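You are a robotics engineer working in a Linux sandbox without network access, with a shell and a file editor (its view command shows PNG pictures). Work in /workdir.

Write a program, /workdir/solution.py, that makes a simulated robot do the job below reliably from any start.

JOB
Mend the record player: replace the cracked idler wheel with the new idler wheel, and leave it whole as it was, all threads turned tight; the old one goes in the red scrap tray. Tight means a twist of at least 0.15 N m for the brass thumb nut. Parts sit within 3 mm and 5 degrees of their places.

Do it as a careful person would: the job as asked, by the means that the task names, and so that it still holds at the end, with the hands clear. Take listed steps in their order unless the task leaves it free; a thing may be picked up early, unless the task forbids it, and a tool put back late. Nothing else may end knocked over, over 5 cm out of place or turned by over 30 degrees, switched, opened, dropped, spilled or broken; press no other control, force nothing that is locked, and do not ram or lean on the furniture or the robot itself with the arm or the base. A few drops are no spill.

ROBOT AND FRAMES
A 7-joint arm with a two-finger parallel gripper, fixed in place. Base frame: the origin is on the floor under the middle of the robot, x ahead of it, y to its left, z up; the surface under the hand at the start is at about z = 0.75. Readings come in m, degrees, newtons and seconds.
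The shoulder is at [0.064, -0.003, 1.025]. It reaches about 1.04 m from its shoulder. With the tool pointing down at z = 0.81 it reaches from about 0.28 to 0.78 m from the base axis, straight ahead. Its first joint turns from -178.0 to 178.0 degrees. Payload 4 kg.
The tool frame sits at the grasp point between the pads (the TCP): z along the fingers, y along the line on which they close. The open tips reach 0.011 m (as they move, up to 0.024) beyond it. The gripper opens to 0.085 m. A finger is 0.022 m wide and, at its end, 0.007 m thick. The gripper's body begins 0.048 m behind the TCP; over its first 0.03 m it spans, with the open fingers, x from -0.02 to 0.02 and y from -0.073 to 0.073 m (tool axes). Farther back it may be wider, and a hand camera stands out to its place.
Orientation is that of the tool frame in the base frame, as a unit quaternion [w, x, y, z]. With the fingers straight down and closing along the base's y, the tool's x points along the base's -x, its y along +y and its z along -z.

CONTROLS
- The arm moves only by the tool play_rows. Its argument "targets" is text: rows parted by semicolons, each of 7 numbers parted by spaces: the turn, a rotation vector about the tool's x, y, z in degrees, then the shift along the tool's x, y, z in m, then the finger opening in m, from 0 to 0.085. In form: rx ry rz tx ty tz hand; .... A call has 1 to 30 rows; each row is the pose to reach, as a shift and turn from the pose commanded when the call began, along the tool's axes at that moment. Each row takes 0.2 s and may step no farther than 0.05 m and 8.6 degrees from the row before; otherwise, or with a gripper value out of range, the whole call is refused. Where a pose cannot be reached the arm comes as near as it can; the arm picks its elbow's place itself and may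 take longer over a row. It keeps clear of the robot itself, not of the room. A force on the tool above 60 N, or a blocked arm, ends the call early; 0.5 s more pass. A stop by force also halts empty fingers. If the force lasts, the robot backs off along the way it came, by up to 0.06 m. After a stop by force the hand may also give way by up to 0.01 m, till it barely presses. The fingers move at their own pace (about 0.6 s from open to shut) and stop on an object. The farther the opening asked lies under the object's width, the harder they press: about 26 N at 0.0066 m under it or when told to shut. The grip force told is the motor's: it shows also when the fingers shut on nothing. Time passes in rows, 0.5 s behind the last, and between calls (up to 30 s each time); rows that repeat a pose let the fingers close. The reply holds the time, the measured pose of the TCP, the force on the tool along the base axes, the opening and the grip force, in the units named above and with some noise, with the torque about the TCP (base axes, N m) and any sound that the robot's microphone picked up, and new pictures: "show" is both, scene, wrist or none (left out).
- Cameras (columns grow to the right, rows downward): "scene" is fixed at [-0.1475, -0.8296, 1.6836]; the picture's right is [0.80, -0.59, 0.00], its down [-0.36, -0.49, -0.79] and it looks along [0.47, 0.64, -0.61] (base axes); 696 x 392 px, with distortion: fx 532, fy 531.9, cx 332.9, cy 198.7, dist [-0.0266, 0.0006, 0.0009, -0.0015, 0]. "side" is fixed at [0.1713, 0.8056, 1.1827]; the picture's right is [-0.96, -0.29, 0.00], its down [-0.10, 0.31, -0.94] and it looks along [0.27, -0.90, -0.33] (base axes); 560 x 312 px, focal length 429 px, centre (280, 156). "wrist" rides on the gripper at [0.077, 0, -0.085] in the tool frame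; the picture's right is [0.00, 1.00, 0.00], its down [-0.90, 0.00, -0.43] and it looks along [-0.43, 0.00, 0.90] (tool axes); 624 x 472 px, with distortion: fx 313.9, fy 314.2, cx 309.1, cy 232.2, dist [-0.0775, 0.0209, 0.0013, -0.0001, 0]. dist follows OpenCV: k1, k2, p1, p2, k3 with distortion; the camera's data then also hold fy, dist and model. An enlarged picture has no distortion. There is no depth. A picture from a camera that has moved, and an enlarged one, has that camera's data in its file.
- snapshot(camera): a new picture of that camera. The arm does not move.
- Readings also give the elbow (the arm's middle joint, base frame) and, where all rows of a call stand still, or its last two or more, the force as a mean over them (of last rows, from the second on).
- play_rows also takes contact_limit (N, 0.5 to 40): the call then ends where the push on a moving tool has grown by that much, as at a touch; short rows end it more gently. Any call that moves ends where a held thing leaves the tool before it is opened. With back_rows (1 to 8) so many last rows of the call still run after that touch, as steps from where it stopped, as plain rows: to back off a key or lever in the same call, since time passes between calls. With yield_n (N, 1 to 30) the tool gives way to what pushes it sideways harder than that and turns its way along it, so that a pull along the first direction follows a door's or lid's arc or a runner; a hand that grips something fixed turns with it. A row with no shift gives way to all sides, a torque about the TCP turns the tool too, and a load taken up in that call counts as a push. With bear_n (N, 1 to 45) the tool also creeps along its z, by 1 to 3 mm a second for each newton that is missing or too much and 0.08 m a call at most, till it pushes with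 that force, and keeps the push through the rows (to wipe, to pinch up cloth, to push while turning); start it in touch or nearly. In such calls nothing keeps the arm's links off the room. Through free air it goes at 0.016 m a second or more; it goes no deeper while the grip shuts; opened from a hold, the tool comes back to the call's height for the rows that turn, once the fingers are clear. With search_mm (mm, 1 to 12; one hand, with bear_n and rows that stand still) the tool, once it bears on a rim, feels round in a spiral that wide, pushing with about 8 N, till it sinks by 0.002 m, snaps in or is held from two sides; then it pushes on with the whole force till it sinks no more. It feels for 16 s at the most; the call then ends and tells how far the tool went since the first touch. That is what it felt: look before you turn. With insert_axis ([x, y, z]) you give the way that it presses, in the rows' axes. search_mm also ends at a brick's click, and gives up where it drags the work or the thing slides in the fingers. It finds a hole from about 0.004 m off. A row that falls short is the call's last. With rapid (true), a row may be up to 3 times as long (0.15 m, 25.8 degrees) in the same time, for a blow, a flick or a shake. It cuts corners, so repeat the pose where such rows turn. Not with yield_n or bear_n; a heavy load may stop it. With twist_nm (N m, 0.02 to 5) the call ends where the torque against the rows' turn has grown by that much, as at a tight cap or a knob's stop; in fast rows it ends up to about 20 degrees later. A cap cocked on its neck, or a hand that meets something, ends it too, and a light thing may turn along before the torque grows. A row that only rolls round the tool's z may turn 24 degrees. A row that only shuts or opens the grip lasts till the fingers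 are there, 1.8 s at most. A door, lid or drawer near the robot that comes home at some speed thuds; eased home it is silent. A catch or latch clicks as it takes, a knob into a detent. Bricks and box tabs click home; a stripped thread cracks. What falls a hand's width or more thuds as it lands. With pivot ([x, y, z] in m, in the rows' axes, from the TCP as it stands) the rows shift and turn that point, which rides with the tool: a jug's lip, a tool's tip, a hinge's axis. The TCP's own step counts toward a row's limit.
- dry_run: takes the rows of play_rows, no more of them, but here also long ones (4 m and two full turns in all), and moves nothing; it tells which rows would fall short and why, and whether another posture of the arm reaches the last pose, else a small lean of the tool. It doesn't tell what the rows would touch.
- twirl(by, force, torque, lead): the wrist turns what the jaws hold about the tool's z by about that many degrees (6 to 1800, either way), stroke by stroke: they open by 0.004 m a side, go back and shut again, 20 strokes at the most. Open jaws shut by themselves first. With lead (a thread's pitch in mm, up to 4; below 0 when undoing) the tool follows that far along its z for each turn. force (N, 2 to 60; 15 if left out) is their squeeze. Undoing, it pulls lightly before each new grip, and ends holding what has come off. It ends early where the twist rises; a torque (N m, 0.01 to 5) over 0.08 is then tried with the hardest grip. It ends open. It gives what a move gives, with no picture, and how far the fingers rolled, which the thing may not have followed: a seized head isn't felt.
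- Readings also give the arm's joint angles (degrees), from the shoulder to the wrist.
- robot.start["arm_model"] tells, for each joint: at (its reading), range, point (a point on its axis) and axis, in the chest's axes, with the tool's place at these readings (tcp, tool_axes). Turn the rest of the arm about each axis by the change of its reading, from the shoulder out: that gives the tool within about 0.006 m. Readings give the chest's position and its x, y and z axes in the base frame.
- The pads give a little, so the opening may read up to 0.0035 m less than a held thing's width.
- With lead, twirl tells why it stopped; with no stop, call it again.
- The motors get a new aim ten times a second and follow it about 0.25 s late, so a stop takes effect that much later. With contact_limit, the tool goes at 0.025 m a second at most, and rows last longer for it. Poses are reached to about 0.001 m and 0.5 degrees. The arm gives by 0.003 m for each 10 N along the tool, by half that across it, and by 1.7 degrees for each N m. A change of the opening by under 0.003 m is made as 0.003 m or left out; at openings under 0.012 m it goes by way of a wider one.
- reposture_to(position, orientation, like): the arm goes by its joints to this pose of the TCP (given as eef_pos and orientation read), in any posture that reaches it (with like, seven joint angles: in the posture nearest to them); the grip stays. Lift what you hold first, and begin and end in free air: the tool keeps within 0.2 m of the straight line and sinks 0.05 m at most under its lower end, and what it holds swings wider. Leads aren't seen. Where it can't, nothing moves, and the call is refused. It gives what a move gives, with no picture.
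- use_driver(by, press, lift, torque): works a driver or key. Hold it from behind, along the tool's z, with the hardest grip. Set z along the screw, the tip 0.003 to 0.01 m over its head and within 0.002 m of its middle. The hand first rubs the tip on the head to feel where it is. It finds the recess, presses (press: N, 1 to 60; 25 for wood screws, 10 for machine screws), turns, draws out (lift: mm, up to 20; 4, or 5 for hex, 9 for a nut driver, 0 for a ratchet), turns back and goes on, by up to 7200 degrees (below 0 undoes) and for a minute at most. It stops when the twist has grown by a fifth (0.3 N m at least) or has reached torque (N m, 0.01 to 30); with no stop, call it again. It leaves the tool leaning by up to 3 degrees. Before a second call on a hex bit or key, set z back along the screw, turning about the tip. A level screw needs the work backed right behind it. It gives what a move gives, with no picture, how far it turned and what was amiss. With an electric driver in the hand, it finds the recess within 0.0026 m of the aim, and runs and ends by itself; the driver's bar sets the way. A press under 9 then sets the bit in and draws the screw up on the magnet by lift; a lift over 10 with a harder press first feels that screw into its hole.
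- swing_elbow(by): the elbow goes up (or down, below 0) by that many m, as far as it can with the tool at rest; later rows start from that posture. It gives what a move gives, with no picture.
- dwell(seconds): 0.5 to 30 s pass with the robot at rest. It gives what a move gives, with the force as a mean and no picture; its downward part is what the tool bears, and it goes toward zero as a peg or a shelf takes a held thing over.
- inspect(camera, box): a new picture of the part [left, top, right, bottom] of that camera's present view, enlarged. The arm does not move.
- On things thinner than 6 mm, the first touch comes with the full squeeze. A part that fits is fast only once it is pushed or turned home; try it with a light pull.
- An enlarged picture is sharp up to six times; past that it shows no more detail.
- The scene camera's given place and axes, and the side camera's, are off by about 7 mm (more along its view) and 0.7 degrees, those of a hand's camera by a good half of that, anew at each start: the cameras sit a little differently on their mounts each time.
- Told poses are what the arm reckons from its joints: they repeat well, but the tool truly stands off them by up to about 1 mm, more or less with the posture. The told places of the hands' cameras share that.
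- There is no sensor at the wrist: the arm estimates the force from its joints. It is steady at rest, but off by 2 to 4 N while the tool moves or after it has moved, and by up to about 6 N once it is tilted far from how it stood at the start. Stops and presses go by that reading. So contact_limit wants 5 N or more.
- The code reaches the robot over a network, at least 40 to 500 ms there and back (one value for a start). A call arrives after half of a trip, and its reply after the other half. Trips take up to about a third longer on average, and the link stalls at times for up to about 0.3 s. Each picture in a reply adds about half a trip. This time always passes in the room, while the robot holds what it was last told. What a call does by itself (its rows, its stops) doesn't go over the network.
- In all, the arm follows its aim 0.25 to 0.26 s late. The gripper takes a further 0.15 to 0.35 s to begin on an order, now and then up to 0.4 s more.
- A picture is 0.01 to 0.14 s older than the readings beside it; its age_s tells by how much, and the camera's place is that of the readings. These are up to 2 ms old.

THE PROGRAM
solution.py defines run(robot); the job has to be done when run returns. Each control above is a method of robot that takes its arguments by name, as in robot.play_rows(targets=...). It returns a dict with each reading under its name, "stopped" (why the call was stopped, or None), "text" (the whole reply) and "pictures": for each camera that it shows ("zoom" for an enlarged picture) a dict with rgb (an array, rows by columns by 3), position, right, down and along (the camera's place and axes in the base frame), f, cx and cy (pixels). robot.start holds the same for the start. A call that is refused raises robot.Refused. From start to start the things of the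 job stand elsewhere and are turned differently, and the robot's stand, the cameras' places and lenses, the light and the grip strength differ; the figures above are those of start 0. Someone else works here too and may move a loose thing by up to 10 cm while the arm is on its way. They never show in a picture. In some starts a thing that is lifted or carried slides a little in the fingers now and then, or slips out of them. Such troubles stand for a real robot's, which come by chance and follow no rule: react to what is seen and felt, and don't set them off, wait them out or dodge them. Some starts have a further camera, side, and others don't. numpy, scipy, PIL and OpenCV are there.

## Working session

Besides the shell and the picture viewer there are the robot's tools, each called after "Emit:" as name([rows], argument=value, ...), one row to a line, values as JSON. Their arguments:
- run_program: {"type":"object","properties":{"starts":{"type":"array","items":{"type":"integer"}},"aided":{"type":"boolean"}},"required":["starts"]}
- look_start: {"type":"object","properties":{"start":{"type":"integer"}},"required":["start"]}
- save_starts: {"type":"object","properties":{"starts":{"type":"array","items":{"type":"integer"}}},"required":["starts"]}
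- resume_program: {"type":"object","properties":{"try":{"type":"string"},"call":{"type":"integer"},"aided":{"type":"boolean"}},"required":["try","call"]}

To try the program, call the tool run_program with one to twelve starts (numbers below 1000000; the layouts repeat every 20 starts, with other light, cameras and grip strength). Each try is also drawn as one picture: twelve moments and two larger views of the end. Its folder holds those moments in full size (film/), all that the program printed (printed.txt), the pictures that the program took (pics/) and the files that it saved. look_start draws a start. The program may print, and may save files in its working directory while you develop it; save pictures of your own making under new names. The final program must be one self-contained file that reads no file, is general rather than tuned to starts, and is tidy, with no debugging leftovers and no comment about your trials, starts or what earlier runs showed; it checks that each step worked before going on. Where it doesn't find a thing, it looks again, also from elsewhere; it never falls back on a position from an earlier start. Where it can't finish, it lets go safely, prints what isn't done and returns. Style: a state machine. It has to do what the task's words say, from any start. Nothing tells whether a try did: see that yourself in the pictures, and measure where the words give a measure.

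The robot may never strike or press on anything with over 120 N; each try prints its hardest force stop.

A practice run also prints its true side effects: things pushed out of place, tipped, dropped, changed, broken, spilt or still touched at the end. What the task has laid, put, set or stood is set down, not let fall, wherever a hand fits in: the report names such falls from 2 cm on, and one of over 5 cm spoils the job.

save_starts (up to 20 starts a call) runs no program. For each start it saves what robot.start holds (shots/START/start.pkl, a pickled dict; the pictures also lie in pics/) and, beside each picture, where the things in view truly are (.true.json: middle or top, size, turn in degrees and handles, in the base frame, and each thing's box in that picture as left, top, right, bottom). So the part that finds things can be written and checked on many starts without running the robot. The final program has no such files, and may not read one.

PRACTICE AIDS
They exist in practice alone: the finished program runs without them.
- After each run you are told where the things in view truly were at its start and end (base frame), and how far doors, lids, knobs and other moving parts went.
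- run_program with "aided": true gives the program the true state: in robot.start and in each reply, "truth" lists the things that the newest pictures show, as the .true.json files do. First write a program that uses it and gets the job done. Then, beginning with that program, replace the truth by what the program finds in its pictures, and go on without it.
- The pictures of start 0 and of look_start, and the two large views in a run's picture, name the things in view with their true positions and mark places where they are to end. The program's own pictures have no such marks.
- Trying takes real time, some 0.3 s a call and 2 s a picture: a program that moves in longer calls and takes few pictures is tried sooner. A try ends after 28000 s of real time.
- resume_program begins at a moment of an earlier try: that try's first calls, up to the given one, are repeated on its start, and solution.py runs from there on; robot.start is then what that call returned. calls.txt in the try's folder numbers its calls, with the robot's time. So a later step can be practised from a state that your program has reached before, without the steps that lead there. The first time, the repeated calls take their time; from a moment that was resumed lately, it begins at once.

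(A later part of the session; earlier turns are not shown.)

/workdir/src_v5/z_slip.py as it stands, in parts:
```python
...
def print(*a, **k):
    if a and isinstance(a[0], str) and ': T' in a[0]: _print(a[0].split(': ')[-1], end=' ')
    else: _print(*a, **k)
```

View /workdir/runs/040_start2015/film.png

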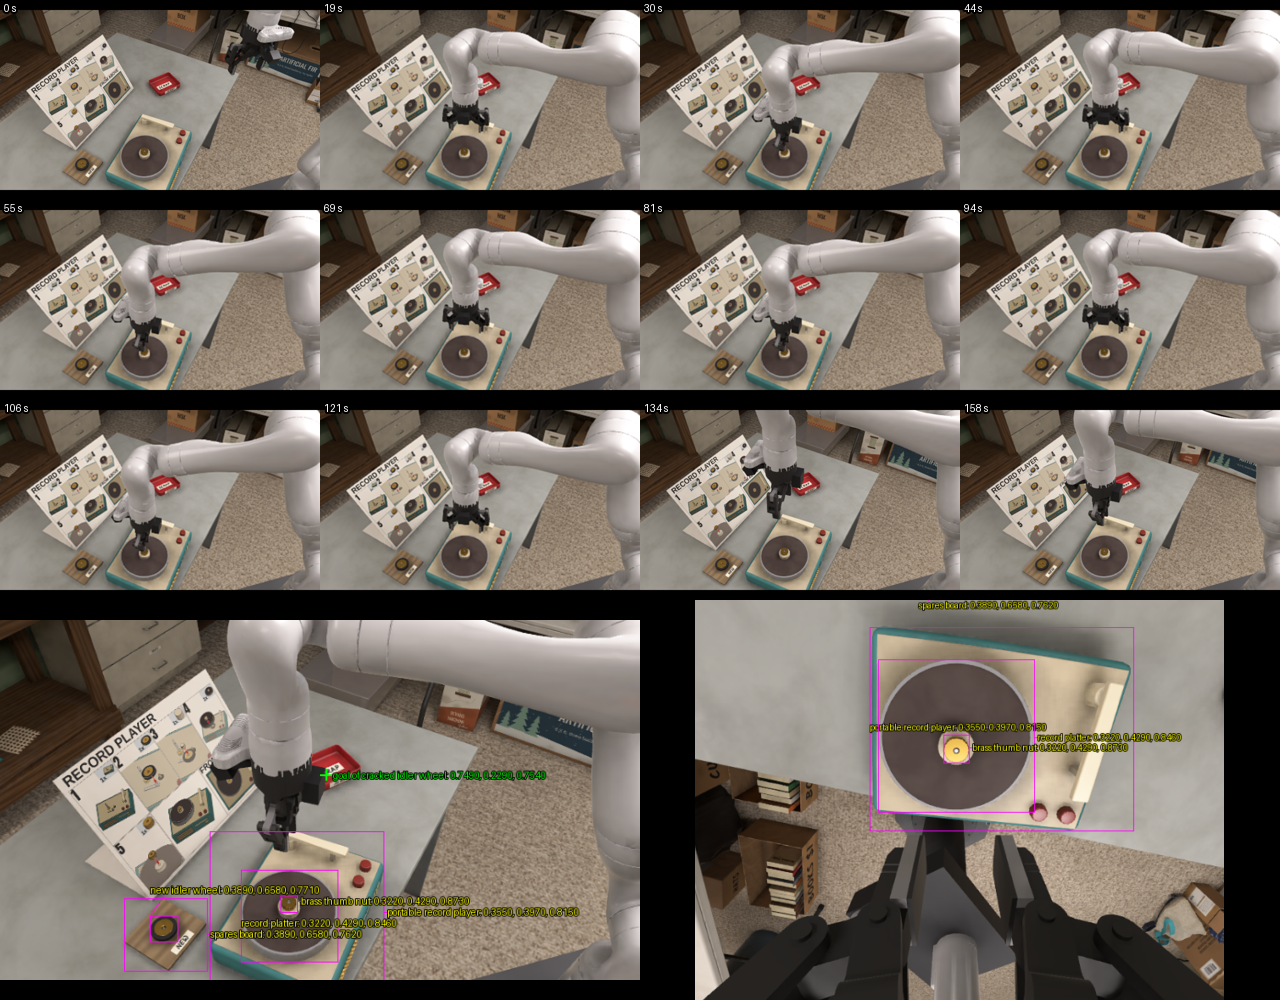

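```bash
cd /workdir; ls runs/040_start2015/pics | head -30 | tr '\n' ' '; head -24 runs/040_start2015/calls.txt; cat src/a_model.py; cat src/b_vision.py
```

```text
000_scene.json 000_scene.png 000_side.json 000_side.png 000_wrist.json 000_wrist.png 001_side.json 001_side.png 002_scene.json 002_scene.png 005_wrist.json 005_wrist.png 007_wrist.json 007_wrist.png 009_wrist.json 009_wrist.png 013_wrist.json 013_wrist.png 015_wrist.json 015_wrist.png 024_side.json 024_side.png 025_scene.json 025_scene.png 027_wrist.json 027_wrist.png 029_wrist.json 029_wrist.png 032_wrist.json 032_wrist.png 1 0.1 s snapshot
2 0.4 s snapshot
3 8.6 s reposture_to
4 8.7 s snapshot
5 10.1 s play_rows
6 10.2 s snapshot
7 13.3 s play_rows
8 13.4 s snapshot
9 18.5 s play_rows
10 19.4 s play_rows
11 19.5 s snapshot
12 22.6 s play_rows
13 22.7 s snapshot
14 24.7 s play_rows
15 25.7 s play_rows
16 27.5 s play_rows
17 28.9 s play_rows
18 30.1 s play_rows
19 32.4 s play_rows
20 32.5 s snapshot
21 32.8 s snapshot
22 33.9 s reposture_to
23 34.0 s snapshot
24 35.3 s play_rows
"""Mends the record player by replacing its cracked idler wheel.

A state machine takes off the thumb nut, the platter and the keeper cap, swaps the wheel and puts
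everything back. Parts are found and measured by their circular edges in the hand camera, which is
first calibrated on the platter. A part that has been moved or has slipped from the fingers is
looked for, righted if it has toppled, and taken again.

Lengths are in metres, forces in newtons and angles in degrees unless said otherwise.
"""
from collections import Counter, namedtuple
from copy import copy
from enum import Enum

import cv2
import numpy as np
from scipy.spatial.transform import Rotation

UP = np.array([0.0, 0.0, 1.0])
FINGERS_DOWN = np.diag([-1.0, 1.0, -1.0])
ROUGH_TABLE = 0.75

# ---------------------------------------------------------------------------------------------
# The things of the job
# ---------------------------------------------------------------------------------------------

# The outline of a cylinder about (x, y) in a part's frame, or a circular edge if its top is its
# bottom. Contrast: 1 brighter inside, -1 darker inside, 0 either.
Ring = namedtuple('Ring', 'radius top bottom contrast x y', defaults=(0.0, 0.0))

# A round part, with its origin in the middle of its top. It is gripped across "width" with the
# fingertips "depth" under its top. A hand with a "lean" toward the robot reaches farther and keeps
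# its camera off the leaflet behind the player. The small parts also have the rings of their
# "underside"; the wheels are alike on both faces.
Part = namedtuple('Part', 'name rings radius height width depth opening lean underside', defaults=(0, None))

NUT_BODY = (Ring(0.0122, 0, 0, 0), Ring(0.0125, -0.001, -0.012, 0))
CAP_BODY = (Ring(0.0078, -0.0004, -0.0004, 0), Ring(0.0079, -0.0004, -0.0122, 0))
NUT = Part('thumb nut', (*NUT_BODY, Ring(0.0032, 0, 0, 0)), 0.013, 0.012, 0.026, 0.010, 0.042,
           underside=(*NUT_BODY, Ring(0.0041, 0, 0, 0)))
CAP = Part('keeper cap', CAP_BODY, 0.008, 0.0125, 0.016, 0.010, 0.034,
           underside=(*CAP_BODY, Ring(0.0037, 0, 0, 0)))
PLATTER = Part('platter', (Ring(0.0807, -0.014, -0.014, -1), Ring(0.0189, -0.0008, -0.014, 1)),
               0.085, 0.042, 0.038, 0.012, 0.058)
OLD_WHEEL = Part('cracked idler wheel', (Ring(0.0175, 0, 0, 0), Ring(0.0249, -0.0007, -0.0085, 0)),
                 0.025, 0.009, 0.050, 0.008, 0.066, lean=8)
NEW_WHEEL = Part('new idler wheel', (Ring(0.0175, 0, 0, 1), Ring(0.0249, -0.0007, -0.0085, 0)),
                 0.025, 0.009, 0.050, 0.008, 0.066, lean=8)

# The player's frame lies on the deck under the spindle, x toward the tone arm, y to the back.
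DECK_HEIGHT = 0.070
BODY_MIDDLE, BODY_HALF = (0.045, -0.006), (0.150, 0.115)
SPINDLE, SPINDLE_TOP = (0.0, 0.0), 0.060
POST, POST_TOP = (0.0351, -0.0425), 0.024
MOTOR, MOTOR_TOP = (0.0502, -0.0166), 0.0146
KNOBS, KNOB_TOP = ((0.123, -0.086), (0.161, -0.086)), 0.014
ARM_MIDDLE, ARM_HALF, ARM_TOP = (0.158, 0.015), (0.014, 0.072), 0.046
COLLAR = Ring(0.011, 0.008, 0.0, -1)
DECK_RINGS = (COLLAR, Ring(0.011, 0.001, 0.0, -1, *MOTOR))
PLATTER_TOP = 0.047
PLATTER_RINGS = [ring._replace(top=ring.top + PLATTER_TOP, bottom=ring.bottom + PLATTER_TOP)
                 for ring in PLATTER.rings]

# Free spots on the deck: where the small parts wait, and where a part is put down for a new grip.
RESTS = {NUT: (0.106, 0.045), CAP: (0.098, -0.025)}
REGRIP_SPOT = (-0.047, 0.0)

# Where each part's top lies in the player's frame when it is fitted.
SEATS = {NEW_WHEEL: (*POST, 0.0148), OLD_WHEEL: (*POST, 0.0148), CAP: (*POST, 0.0273),
         PLATTER: (*SPINDLE, PLATTER_TOP), NUT: (*SPINDLE, PLATTER_TOP + NUT.height)}
PIN_TOPS = {NEW_WHEEL: POST_TOP, OLD_WHEEL: POST_TOP, CAP: POST_TOP, PLATTER: SPINDLE_TOP, NUT: SPINDLE_TOP}
THREAD_PITCH, THREAD_LENGTH = 0.001, 0.006
TIGHTENING_TWIST = 0.3
CAP_PUSHES = (16.0, 26.0)

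TRAY_HALF, TRAY_RIM, TRAY_FLOOR = (0.065, 0.055), 0.028, 0.004


class Setback(Exception):
    """A step did not work and may be tried again."""


# ---------------------------------------------------------------------------------------------
# Geometry
# ---------------------------------------------------------------------------------------------

def wrap(angle):
    return (angle + 180.0) % 360.0 - 180.0


def unit(vector):
    return vector / np.linalg.norm(vector, axis=-1, keepdims=True)


def apart(a, b):
    """The level distance between two points."""
    return float(np.hypot(a[0] - b[0], a[1] - b[1]))


def bearing(vector):
    return float(np.degrees(np.arctan2(vector[1], vector[0])))


def level_ray(angle):
    return np.array([np.cos(np.radians(angle)), np.sin(np.radians(angle)), 0.0])


def turn(axis, angle):
    return Rotation.from_rotvec(np.asarray(axis) * np.radians(angle)).as_matrix()


def tip_over(axis):
    """The least rotation that takes the vertical to the given axis."""
    hinge = np.cross(UP, axis)
    sine = np.linalg.norm(hinge)
    return turn(hinge / sine if sine > 1e-9 else (1, 0, 0), np.degrees(np.arctan2(sine, axis[2])))


class Pose:
    """A place p and a rotation R."""

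    def __init__(self, p, R=np.eye(3)):
        self.p, self.R = np.array(p, float), R

    def __matmul__(self, other):
        return Pose(self.p + self.R @ other.p, self.R @ other.R)

    def inverse(self):
        return Pose(-self.R.T @ self.p, self.R.T)

    def outward(self, points):
        return np.asarray(points) @ self.R.T + self.p

    def inward(self, points):
        return (np.asarray(points) - self.p) @ self.R

    def shifted(self, shift):
        return Pose(self.p + shift, self.R)

    def nudged(self, change):
        """This pose after a shift and a rotation vector (radians) along its own axes."""
        return self @ Pose(change[:3], Rotation.from_rotvec(change[3:6]).as_matrix())

    @property
    def axis(self):
        return self.R[:, 2]

    @property
    def tilt(self):
        return float(np.degrees(np.arccos(np.clip(self.R[2, 2], -1, 1))))


def flipped(part, pose):
    """The pose with the part's two faces exchanged."""
    return pose @ Pose(-part.height * UP, turn((1, 0, 0), 180))


def middle_of(part, pose):
    return pose.outward(-0.5 * part.height * UP)


def lowest_of(part, pose):
    """The height of a part's lowest point."""
    x, y, z = pose.axis
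    return middle_of(part, pose)[2] - 0.5 * part.height * abs(z) - part.radius * np.hypot(x, y)


class Block:
    """An obstacle: a rectangle widened by a radius, up to the height of its frame."""

    def __init__(self, frame, half=(0.0, 0.0), radius=0.0):
        self.frame, self.half, self.radius = frame, np.array(half), radius
        self.top = frame.p[2]

    def distance(self, points):
        """The level distance of points from the outline, negative inside it."""
        beyond = np.abs(self.frame.inward(points)[..., :2]) - self.half
        inside = np.minimum(beyond.max(-1), 0.0)
        return np.linalg.norm(np.maximum(beyond, 0.0), axis=-1) + inside - self.radius


def robust_solve(residuals, x, spread, scale, steps=4):
    """Gauss-Newton steps that discount residuals over scale; x is expected within spread of 0."""
    for _ in range(steps):
        r = residuals(x)
        jacobian = np.stack([(residuals(x + d) - r) / 1e-6 for d in 1e-6 * np.eye(len(x))], 1)
        weight = (0.0007 * (1.0 + (r / scale) ** 2)) ** -2.0
        normal = jacobian.T @ (weight[:, None] * jacobian) + np.diag(spread ** -2.0)
        x = x - np.linalg.solve(normal, jacobian.T @ (weight * r) + x / spread ** 2)
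    return x


# ---------------------------------------------------------------------------------------------
# Vision
# ---------------------------------------------------------------------------------------------

# The hand camera's colours are balanced so that the table top has this grey.
TABLE_GREY = 160.0

RING_POINTS = 72
RING_RAYS = np.array([level_ray(a) for a in np.arange(RING_POINTS) * 360.0 / RING_POINTS])

# How far a fit may stray from its first guess: along x, y, z, then about them (radians).
LYING_FLAT = np.array([0.01, 0.01, 0.0003, 1e-5, 1e-5, 1e-5])
ANY_HEIGHT = np.array([0.01, 0.01, 0.02, 1e-5, 1e-5, 1e-5])
ON_A_PIN = np.array([0.0001, 0.001, 0.02, 1e-5, 1e-5, 1e-5])
ANY_TILT = np.array([0.01, 0.01, 0.02, 0.3, 0.3, 1e-5])
IN_THE_HAND = np.array([0.005, 0.0005, 0.005, 0.01, 0.2, 1e-5])
SLID = np.array([0.001, 0.0005, 0.005, 1e-5, 1e-5, 1e-5])
UNMOVED = np.array([1e-5, 0.0005, 1e-5, 1e-5, 1e-5, 1e-5])
TURNED = np.array([0.01, 0.01, 0.0003, 1e-5, 1e-5, 0.1])
ON_ITS_SIDE = np.array([0.0003, 0.01, 0.01, 0.3, 0.03, 1e-5])

# The ways in which a part is looked for.
UPRIGHT = [np.eye(3)]
TILTED = [turn(level_ray(way), angle) for angle in (18, 34) for way in range(0, 360, 45)]
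TOPPLED = TILTED + [turn(level_ray(way), angle) for angle, by in ((50, 24), (70, 20), (90, 12))
                    for way in range(0, 360, by)]
FINELY_TOPPLED = [turn(level_ray(way), angle) for angle in range(12, 112, 11)
                  for way in np.linspace(0, 360, int(34 * np.sin(np.radians(angle))), endpoint=False)]
TURNS = {PLATTER: TILTED, NUT: TOPPLED, CAP: TOPPLED, OLD_WHEEL: FINELY_TOPPLED, NEW_WHEEL: FINELY_TOPPLED}

Match = namedtuple('Match', 'pose support')


def told_camera(picture):
    u, _, vt = np.linalg.svd(np.array([picture[k] for k in ('right', 'down', 'along')], float).T)
    return Pose(picture['position'], u @ vt)


class View:
    """A picture with the pose of its camera and, for the hand camera, that of the tool."""

    def __init__(self, picture, camera, tool=None, balance=1.0):
        self.rgb = (picture['rgb'] * balance).astype(np.float32)
        self.camera, self.tool = camera, tool
        self.focal = np.array([picture['f'], picture.get('fy', picture['f'])])
        self.centre = np.array([picture['cx'], picture['cy']])
        self.distortion = picture.get('dist', np.zeros(5))

    def project(self, points):
        q = self.camera.inward(points)
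        x, y = np.moveaxis(np.clip(q[..., :2] / np.maximum(q[..., 2:], 1e-3), -2, 2), -1, 0)
        k1, k2, p1, p2, k3 = self.distortion
        r2 = x * x + y * y
        gain = 1 + r2 * (k1 + r2 * (k2 + r2 * k3))
        return self.centre + self.focal * np.stack([
            x * gain + 2 * p1 * x * y + p2 * (r2 + 2 * x * x),
            y * gain + 2 * p2 * x * y + p1 * (r2 + 2 * y * y)], -1)

    def at_height(self, point, height):
        """The point at that height on the same line of sight."""
        sight = point - self.camera.p
        return self.camera.p + sight * (height - self.camera.p[2]) / sight[2]

    def pixel(self, point):
        """The size of a pixel at that point."""
        return max(self.camera.inward(point)[2], 0.05) / self.focal[0]

    def colours(self, points):
        """The colours seen at a 2-D array of points, NaN outside the picture."""
        uv = self.project(points).astype(np.float32)
        return cv2.remap(self.rgb, uv[..., 0], uv[..., 1], cv2.INTER_LINEAR,
                         borderValue=(np.nan,) * 3)

    def softened(self, point, size):
        """This view without detail that is smaller than size at that point."""
        view = copy(self)
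        view.rgb = cv2.GaussianBlur(self.rgb, (0, 0), max(0.1, 0.35 * size / self.pixel(point)))
        return view

    def colour_round(self, pose, radius, height=0.0):
        """The median colour on a circle about a part's axis."""
        seen = self.colours(pose.outward(radius * RING_RAYS + height * UP)[None])[0]
        seen = seen[np.isfinite(seen[:, 0])]
        return np.median(seen, 0) + 1.0 if len(seen) else np.ones(3)


def level_grid(centre, reach, step):
    ticks = np.arange(-reach, reach, step)
    return np.stack(np.broadcast_arrays(centre[0] + ticks, centre[1] + ticks[:, None], centre[2]), -1)


def outline(ring, eye):
    """Points on a ring as an eye above it sees it, and the directions across it, in its part's frame."""
    middle = np.array([ring.x, ring.y, 0.0])
    facing = RING_RAYS @ (eye - middle) > ring.radius
    corners = middle + ring.radius * RING_RAYS + np.where(facing, ring.bottom, ring.top)[:, None] * UP
    corners = np.vstack([corners, corners[:1]])
    seen = np.cross(np.diff(corners, axis=0, prepend=corners[:1]), unit(eye - middle))
    along = np.cumsum(np.linalg.norm(seen, axis=1))
    marks = np.linspace(0, along[-1], RING_POINTS, endpoint=False)
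    points = np.stack([np.interp(marks, along, column) for column in corners.T], 1)
    return points, unit(np.cross(np.roll(points, -1, 0) - np.roll(points, 1, 0), eye - points))


def trace(view, ring, pose, band):
    """Points of a ring, each with the plane of sight through the strongest edge within band of it."""
    eye = pose.inward(view.camera.p)
    points, across = outline(ring, eye)
    pixel = view.pixel(pose.p)
    step = max(0.5 * pixel, band / 24)
    count = int(max(band, 2 * pixel) / step)
    offsets = step * np.arange(-count - 3, count + 4)
    profiles = view.colours(pose.outward(points[:, None] + offsets[:, None] * across[:, None]))
    in_view = np.isfinite(profiles).all((1, 2))
    change = 6.0 * np.gradient(cv2.GaussianBlur(np.nan_to_num(profiles), (0, 1), 1.5), axis=1)
    strength = np.linalg.norm(change, axis=2) / 3 ** 0.5
    if ring.contrast:
        strength *= ring.contrast * change.sum(2) < 0
    peak = strength[:, 3:-3].argmax(1) + 3
    before, at, after = (strength[np.arange(RING_POINTS), peak + k] for k in (-1, 0, 1))
    between = 0.5 * (before - after) / np.minimum(before - 2 * at + after, -1e-6)
    found = in_view & (at > 5.0) & (at >= before) & (at >= after)
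    sights = unit(points + (offsets[peak] + step * between)[:, None] * across - eye)
    normals = across - sights * np.sum(across * sights, 1, keepdims=True)
    return points[found], normals[found] @ pose.R.T @ view.camera.R


def misfit(camera, points, normals):
    """How far points lie off their traced edges, for a camera pose in the part's frame."""
    return np.sum(camera.inward(points) * normals, 1)


def support(view, rings, pose):
    """The share of the rings that shows where this pose puts it; a circle seen edge on hardly counts."""
    camera, shares = pose.inverse() @ view.camera, []
    for ring in rings:
        tolerance = max(np.clip(0.045 * ring.radius, 0.0004, 0.0006), 0.6 * view.pixel(pose.p))
        errors = misfit(camera, *trace(view, ring, pose, 2.5 * tolerance))
        shares.append(np.sum(np.abs(errors) < tolerance) / RING_POINTS)
    openness = abs(unit(camera.p)[2]) + 0.01
    return np.average(shares, weights=[1.0 if ring.top > ring.bottom else openness for ring in rings])


def fit_rings(view, rings, guess, spread, slack=0.002):
    """Lays a part's rings onto the edges within about slack of a guessed pose."""
    change = np.zeros(6)
    for share in (1.0, 0.6, 0.3, 0.15):
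        pose = guess.nudged(change)
        bands = [max(0.0007, min(share * slack * (1 + 25 * ring.radius), 0.5 * ring.radius))
                 for ring in rings]
        edges = [trace(view, ring, pose, band) for ring, band in zip(rings, bands)]
        points, normals = (np.concatenate(column) for column in zip(*edges))
        change = robust_solve(lambda x: misfit(guess.nudged(x).inverse() @ view.camera, points, normals),
                              change, spread, 0.5 * max(max(bands), view.pixel(pose.p)))
    pose = guess.nudged(change)
    return Match(pose, support(view, rings, pose))


def best_of(matches):
    return max(matches, key=lambda match: match.support)


def plainest(free, constrained):
    """The first of some constrained fits that does about as well as a free one, which else counts less.

    Small parts need this: their size in the picture tells their distance poorly.
    """
    doubted = Match(free.pose, 0.75 * free.support)
    return next((match for match in constrained if match.support > doubted.support), doubted)


def face_on(view, part, pose):
    """The pose, flipped if need be so that the camera sees its top."""
    return pose if (view.camera.p - middle_of(part, pose)) @ pose.axis > 0 else flipped(part, pose)


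def shows_underside(view, part, pose):
    """Whether the face at this pose has the wide bore of the part's underside."""
    bore = part.underside[2]
    wide = support(view, [bore], pose)
    if part.rings[2:]:
        return wide > max(0.45, support(view, part.rings[2:], pose))
    inside, outside = (view.colour_round(pose, share * bore.radius).mean() for share in (0.5, 1.5))
    return wide > 0.65 or inside < 0.7 * outside


def edge_template(rings, pose, centre, eye, step):
    """The rings' edges, cast from the eye to the level of a centre, as a picture of doubled angles."""
    sights = pose.outward(np.array([outline(ring, pose.inward(eye))[0] for ring in rings])) - eye
    cast = (eye - centre + sights * (centre[2] - eye[2]) / sights[..., 2:]) @ [1, 1j, 0] / step
    angles = -np.exp(2j * np.angle(np.roll(cast, -1, 1) - np.roll(cast, 1, 1))).ravel()
    x, y = (np.exp(-0.6 * (np.arange(-16, 17)[:, None] - of(cast).ravel()) ** 2) for of in (np.real, np.imag))
    template = (y * angles) @ x.T / np.maximum(y @ x.T, 2.0)
    return template / np.abs(template).sum()


def likely_poses(view, rings, centres, reach, count, turns=UPRIGHT):
    """The likeliest poses of some rings, turned in one of these ways, within level reach of the centres."""
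    step = max(ring.radius for ring in rings) / 10
    anchor = 0.5 * (rings[-1].top + rings[-1].bottom) * UP
    half = reach / np.ceil(reach / (60 * step))
    tiles = np.concatenate([level_grid(centre + anchor + (half, half, 0), reach, 2 * half).reshape(-1, 3)
                            for centre in centres])
    found, view = [], view.softened(centres[0], step)
    for tile in tiles:
        grid = level_grid(tile, half + 16 * step, step)
        plan = view.colours(grid)
        seen = cv2.erode(np.isfinite(plan[..., 0]).astype(np.uint8), np.ones((7, 7)))
        plan = cv2.GaussianBlur(np.nan_to_num(plan), (0, 0), 0.7)
        grain = ((np.gradient(plan, axis=1) + 1j * np.gradient(plan, axis=0)) ** 2).sum(2)
        grain *= seen / (np.abs(grain) + 40.0)
        for R in [R for R in turns if R[:, 2] @ (view.camera.p - tile) > 0 and seen.any()]:
            pose = Pose(tile - R @ anchor, R)
            template = edge_template(rings, pose, tile, view.camera.p, step)
            score = sum(cv2.filter2D(np.float32(of(grain)), -1, np.float32(of(template)),
                                     borderType=cv2.BORDER_CONSTANT) for of in (np.real, np.imag))
            peaks = (score >= cv2.dilate(score, np.ones((7, 7)))) & (score > 0.15)
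            found += [(s, p, pose.shifted(p - tile)) for s, p in zip(score[peaks], grid[peaks])]
    best, points, axes = [], np.empty((0, 3)), np.empty((0, 3))
    for _, point, pose in sorted(found, key=lambda entry: -entry[0]):
        if not np.any((np.linalg.norm(points - point, axis=1) < 4 * step) & (axes @ pose.axis > 0.9)):
            best, points, axes = best + [pose], np.vstack([points, point]), np.vstack([axes, pose.axis])
        if len(best) == count:
            break
    return best


def warmth(colour):
    return (colour[0] - colour[2]) / (colour[0] + colour[2])


def has_its_colours(view, part, pose):
    """Whether the colours at a pose are the part's."""
    def at(radius, height=0.0):
        return view.colour_round(pose, radius, height) / TABLE_GREY

    pose = face_on(view, part, pose)
    if part is PLATTER:
        mat, hub = at(0.05, -0.014), at(0.016)
        return mat.mean() < 0.7 * hub.mean() and mat[0] > mat[1]
    if part is NEW_WHEEL:
        return at(0.021).mean() < min(0.6, 0.8 * at(0.011).mean())
    if part is OLD_WHEEL:
        tyre = at(0.021)
        return warmth(tyre) > max(0.15, warmth(at(0.013)) + 0.08) and tyre[1] > 0.6 * tyre[0]
    toward = unit(pose.inward(view.camera.p) * [1, 1, 0])
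    wall = view.colour_round(pose @ Pose(toward * part.radius), 0.002, -0.5 * part.height) / TABLE_GREY
    both = np.stack([at(0.6 * part.radius), wall], 1)
    _, green, blue = both / both[0]
    if part is NUT:
        glaring = both[:, 0].min() > 1.15 and pose.tilt < 30
        return glaring or any((green > 1.2 * blue) & (green > 0.62) & (warmth(both) > 0.2))
    return both.mean(0).max() > 0.65 and warmth(both).min() < 0.15 and green.min() > 0.82


def is_red(colours):
    red, green, blue = np.moveaxis(np.nan_to_num(colours), -1, 0)
    return (red > 1.45 * green + 10) & (red > 1.35 * blue + 10) & (green < 1.25 * blue + 8)


def is_teal(colours):
    """Which of these colours are teal beside the usual one, whatever the camera's cast."""
    red, green, blue = np.moveaxis(np.nan_to_num(colours / np.nanmedian(colours, (0, 1))), -1, 0)
    return np.minimum(green, blue) > 1.22 * red + 0.03


def player_frame(view, origin):
    """The player's frame at this origin, turned to match the rim of its teal case."""
    rim = np.array([(x, y) for a in np.linspace(-0.9, 0.9, 20) for s in (-1, 1) for x, y in ((a, s), (s, a))])
    case = np.concatenate([np.c_[BODY_MIDDLE + rim * np.subtract(BODY_HALF, inset), np.full(len(rim), -0.004)]
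                           for inset in np.arange(-0.002, 0.011, 0.002)])
    frames = [Pose(origin, turn(UP, angle)) for angle in range(360)]
    teal = is_teal(view.colours(np.array([frame.outward(case) for frame in frames])))
    best = np.convolve(np.tile(teal.mean(1), 3), [1, 2, 3, 2, 1], 'same')[360:720].argmax()
    return Match(frames[best], teal[best].reshape(-1, len(rim)).any(0).mean())


def find_player(view, rings, centre, reach):
    """The player's frame, found by the first of its rings; centre lies at the deck's height."""
    for guess in likely_poses(view, rings[:1], [np.array(centre)], reach, 6):
        ring = fit_rings(view, rings[:1], guess, ANY_HEIGHT)
        frame = player_frame(view, view.at_height(ring.pose.p, centre[2]))
        if ring.support > 0.4 and frame.support > 0.35:
            return frame.pose
    return None


def calibrate(views, mount, platter):
    """The camera's mount and the platter's pose that explain all views best, and the mean misfit."""
    traced = []
    for view in views:
        for guess in likely_poses(view, PLATTER.rings, [platter.p], 0.03, 1, [platter.R]):
            pose = fit_rings(view, PLATTER.rings, guess, ANY_TILT, 0.003).pose
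            traced += [(view.tool, trace(view, ring, pose, 0.001)) for ring in PLATTER.rings]
    if len(traced) < len(views) * len(PLATTER.rings):
        raise Setback('the platter is missing from a picture')

    def residuals(x):
        frame = platter.shifted(x[6:]).inverse()
        return np.concatenate([misfit(frame @ tool @ mount.nudged(x[:6]), *edges) for tool, edges in traced])

    x, spread = np.zeros(9), np.array([0.002] * 3 + [0.003] * 3 + [0.02] * 3)
    for scale in (0.02, 0.003, 0.0005):
        x = robust_solve(residuals, x, spread, scale)
    return mount.nudged(x[:6]), platter.shifted(x[6:]), np.median(np.abs(residuals(x)))


def tray_is_at(view, tray):
    """Whether the half of the tray's rim that lies toward the camera is where this pose puts it."""
    square = RING_RAYS[:, :2] / np.abs(RING_RAYS[:, :2]).max(1, keepdims=True)
    square = square[RING_RAYS @ tray.inward(view.camera.p) > 0]
    inside, outside = (np.c_[square * np.add(TRAY_HALF, by), np.full(len(square), TRAY_RIM - TRAY_FLOOR)]
                       for by in (-0.010, 0.016))
    red = is_red(view.colours(tray.outward(np.array([inside, outside]))))
    return red[0].mean() > 0.7 and red[1].mean() < 0.3


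def find_tray(view, centre, reach):
    """The frame of the red tray's floor, if the whole tray shows; centre lies on the table."""
    step = 0.002
    grid = level_grid(centre + 0.8 * TRAY_RIM * UP, reach, step)
    red = cv2.morphologyEx(is_red(view.colours(grid)).astype(np.uint8), cv2.MORPH_CLOSE, np.ones((5, 5)))
    for contour in cv2.findContours(red, cv2.RETR_EXTERNAL, cv2.CHAIN_APPROX_SIMPLE)[0]:
        middle, size, angle = cv2.minAreaRect(contour)
        if np.abs(np.sort(size)[::-1] * step / 2 - TRAY_HALF).max() < 0.009:
            x, y = grid[0, 0, :2] + step * np.array(middle)
            return Pose((x, y, centre[2] + TRAY_FLOOR), turn(UP, angle + 90 * (size[0] < size[1])))
    return None


def table_colour(view, player):
    """The commonest colour on the table beside and behind the player."""
    grid = level_grid(player.outward((*BODY_MIDDLE, -DECK_HEIGHT)), 0.3, 0.01)
    gap = Block(player @ Pose((*BODY_MIDDLE, 0)), BODY_HALF).distance(grid)
    seen = view.colours(grid)[(gap > 0.04) & (gap < 0.14) & (player.inward(grid)[..., 1] > -0.08)]
    seen = seen[np.isfinite(seen[:, 0])] + 1.0
    ratios = np.log(seen[:, None] / seen)
    alike = (np.ptp(ratios, axis=2) < 0.06) & (np.abs(ratios.mean(2)) < 0.25)
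    return np.median(seen[alike[alike.sum(1).argmax()]], 0)


def bare_table(view, grid):
    """Which points of a level grid show plain table top."""
    plan = np.nan_to_num(view.colours(grid)) / TABLE_GREY
    brightness = plan.mean(2)
    tint = np.ptp(cv2.GaussianBlur(plan, (0, 0), 1.0), axis=2) / (brightness + 0.01)
    smooth = np.log(cv2.GaussianBlur(brightness, (0, 0), 0.8) + 0.05)
    edge = np.hypot(*np.gradient(smooth))
    return (brightness > 0.55) & (brightness < 1.4) & (tint < 0.13) & (edge < 0.04)
```

```bash
cd /workdir && cat src/z_dev.py; cat runs/040_start2015/pics/015_wrist.json; cat > solution.py <<'P'
import numpy as np
def run(robot):
    s = robot.start
    print('start', s['stopped'], s['eef_pos'], s['finger_gap'], s['ft_force'])
    print(s['text'][:600])
P
```

```text
# ---- development wrapper (not part of the final program) ----
import pickle, sys, time, traceback
_run = run
_NAMES = {NUT: 'brass thumb nut', CAP: 'keeper cap', PLATTER: 'record platter', OLD_WHEEL: 'cracked', NEW_WHEEL: 'new idler'}
_D = dict(n=0, t=0.0, views=[], truth=[], job=None, log=None)
def _mm(x): return '[' + ' '.join('%.1f' % (1000 * a) for a in x) + ']'
def _log(*a):
    print('%3d %6.1f' % (_D['n'], _D['t']), *a, file=_D['log']); _D['log'].flush()
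def _true(part):
    for t in _D['truth']:
        if _NAMES[part] in t['name'] and 'centre' in t: return np.array(t['centre']), t['tilt']
    return None, None
def _stack():
    f, out = sys._getframe(2), []
    while f and f.f_code.co_name != 'run':
        if not f.f_code.co_name.startswith(('_', '<', 'attempt')): out.append(f.f_code.co_name)
        f = f.f_back
    return '.'.join(out[::-1])
class _Proxy:
    def __init__(s, robot): s.r, s.start, s.Refused = robot, robot.start, robot.Refused
    def __getattr__(s, name):
        def _call(**kw):
            try: r = getattr(s.r, name)(**kw)
            except s.Refused as e:
                _log('REFUSED', name, e, kw); raise
            _D['n'] += 1; _D['t'] = r.get('t', _D['t'])
            if r.get('pictures'): _D['truth'] = r.get('truth') or []
            if 'eef_pos' in r:
                extra = [l for l in r['text'].split('\n') if l.split(':')[0] not in ('t', 'eef_pos', 'orientation', 'ft_force', 'wrist_torque', 'finger_gap', 'grip_force', 'joint angles', 'elbow', 'chest position', 'chest axes', 'mean force') and not l.startswith(('joints allow', 'stopped'))]
                opts = {k: v for k, v in kw.items() if k not in ('targets', 'position', 'orientation', 'like', 'insert_axis')}
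                _log(_stack(), kw.get('targets', '').count(';') + 1, opts or '', _mm(r['eef_pos']), 'F', r['ft_force'], 'g', r['finger_gap'], r['grip_force'], 'q', [round(a) for a in r['joint angles']], r['stopped'] or '', extra or '')
            return r
        return _call
def _patch(cls, name):
    def deco(fn):
        old = getattr(cls, name)
        def _new(self, *a, **k): return fn(old, self, *a, **k)
        setattr(cls, name, _new)
    return deco
@_patch(Arm, 'view')
def _view(old, self, picture):
    v = old(self, picture); j = _D['job']; b = j.bench; P = lambda p: None if p is None else (p.p, p.R)
    _D['views'].append(dict(n=_D['n'], tag=_stack(), pic={k: x for k, x in picture.items() if k != 'rgb'}, camera=P(v.camera), tool=P(v.tool), truth=_D['truth'],
                            player=P(b.player), tray=P(b.tray), grey=TABLE_GREY / self.balance, places={k.name: P(x) for k, x in b.places.items()}, held=self.held and self.held.name, hold=P(j.worker.hold), mount=P(self.mount), rest=P(b.platter_rest)))
    return v
@_patch(Worker, 'sighting_near')
def _near(old, self, part, guess):
    m = old(self, part, guess); _D['last'] = _D.get('last', []) + [m and (round(float(m.support), 2), round(m.pose.tilt))]; return m
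@_patch(Worker, 'look_at')
def _look_at(old, self, part):
    before = self.bench.places[part]; _D['last'] = []; ok = old(self, part); t, tilt = _true(part); p = self.bench.places.get(part)
    _log('  LOOK', part.name, ok, _D['last'], *(('moved', _mm(p.p - before.p), 'tilt %.1f' % p.tilt, 'pin', self.bench.height_on_pin(part) and round(1000 * self.bench.height_on_pin(part), 1)) if ok else ()), *(('| err', _mm(middle_of(part, p if ok else before) - t), 'tilt', tilt) if t is not None else ()))
    return ok
@_patch(Worker, 'pick_out')
def _pick_out(old, self, view, part, point, reach):
    _D['last'] = []; ok = old(self, view, part, point, reach); t, tilt = _true(part); p = ok and ok.pose
    _log('  PICK', part.name, bool(ok), _D['last'], p and _mm(middle_of(part, p)), p and round(p.tilt), *(('| true', _mm(t), tilt) if t is not None else ()))
    return ok
@_patch(Worker, 'check_hold')
def _check_hold(old, self):
    before = self.held_pose(); part = self.arm.held
    try: old(self)
    finally:
        p = self.held_pose(); t, tilt = _true(part); R = self.arm.pose.R
        _log('  HOLD', part.name, 'slid(tool)', _mm((p.p - before.p) @ R), 'tilt %.1f' % p.tilt, *(('| err(tool)', _mm((middle_of(part, p) - t) @ R), 'tilt', tilt) if t is not None else ()))
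@_patch(Worker, 'track_player')
def _track(old, self):
    before = self.bench.player
    try: old(self)
    finally:
        p = self.bench.player; v = _D['views'][-1]
        _log('  TRACK', _mm(p.p - before.p), 'yaw %.2f' % bearing(p.R[:, 0]), 'support', round(_D['fit'].support, 2))
@_patch(Bench, 'fit_player')
def _fitp(old, self, view):
    _D['fit'] = m = old(self, view); return m
for _s in list(State)[:-1]:
    def _state(old, self, _s=_s):
        _log('STATE', _s.name)
        try: nxt = old(self)
        except Exception as e:
            _log('SETBACK', e if isinstance(e, Setback) else traceback.format_exc()); print('[%d]' % _D['n'], end=' '); raise
        b = self.bench
        if _s is State.CALIBRATE: _log('  player', _mm(b.player.p), bearing(b.player.R[:, 0]), 'mount', _mm((self.arm.told_mount.inverse() @ self.arm.mount).p))
        if _s is State.SURVEY: _log('  tray', _mm(b.tray.p), bearing(b.tray.R[:, 0]), 'rest', _mm(b.player.inward(b.platter_rest.p)))
        return nxt
    _patch(Repair, _s.name.lower())(_state)
def run(robot):
    _D['log'] = open('log.txt', 'w'); t0 = time.time()
    pickle.dump(dict(robot.start, pictures={'wrist': {k: v for k, v in robot.start['pictures']['wrist'].items() if k != 'rgb'}}), open('start.pkl', 'wb'))
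    _D['job'] = job = Repair(_Proxy(robot))
    try:
        job.run()
        if '_after' in globals(): _after(job)
    except Exception: print(traceback.format_exc()[-900:])
    finally:
        pickle.dump(_D['views'], open('views.pkl', 'wb')); print('calls', _D['n'], 'sim %.0f real %.0f' % (_D['t'], time.time() - t0))
{"position": [0.3604, 0.5, 1.0145], "right": [0.8532, -0.5215, 0.0074], "down": [-0.473, -0.7677, 0.4324], "along": [-0.2198, -0.3725, -0.9016], "f": 313.9, "cx": 309.1, "cy": 232.2, "fy": 314.2, "dist": [-0.0775, 0.0209, 0.0013, -0.0001, 0], "model": "radial", "age_s": 0.052}
```

Emit:
resume_program(try="040_start2015", call=16)

```text
start 2015: the program ran to its end; ended at 28 s after 0 calls; force stops 0; side effects: none; picture: runs/041_start2015/film.png
truly, at the start (base frame, m): portable record player middle [0.355, 0.397, 0.815], turned -38.0 degrees; new idler wheel middle [0.389, 0.658, 0.771], turned -135.0 degrees; record platter middle [0.322, 0.429, 0.846], turned -38.0 degrees; brass thumb nut middle [0.322, 0.429, 0.873], turned -38.0 degrees; red scrap tray top [0.749, 0.229, 0.754], turned -72.0 degrees
truly, at the end (base frame, m): portable record player middle [0.355, 0.397, 0.815], turned -38.0 degrees; new idler wheel middle [0.389, 0.658, 0.771], turned -135.0 degrees; record platter middle [0.322, 0.429, 0.846], turned -38.0 degrees; brass thumb nut middle [0.322, 0.429, 0.873], turned -38.0 degrees; red scrap tray top [0.749, 0.229, 0.754], turned -72.0 degrees; spares board middle [0.389, 0.658, 0.762], turned -45.0 degrees; record player leaflet middle [0.686, 0.601, 0.883], turned -45.0 degrees
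start None [0.3225, 0.4293, 0.9051] 0.0 [0.4, -0.6, -0.6]
t: 27.5
eef_pos: [0.3225, 0.4293, 0.9051]
orientation: [-0.002, 0.872, 0.49, 0.001]
ft_force: [0.4, -0.6, -0.6]
wrist_torque: [0.06, 0.05, -0.01]
finger_gap: 0.0
grip_force: 31.4
joint angles: [63.0, 33.5, 7.6, 87.5, -5.1, 59.2, 4.4]
elbow: [0.1702, 0.2049, 1.3749]
joints allow a turn about the tool's z of: [220.0, -220.0]
chest position: [-0.0, -0.0001, 1.0247]
chest axes: [[1.0, 0.0, 0.0], [0.0, 1.0, 0.0], [0.0, 0.0, 1.0]]
```

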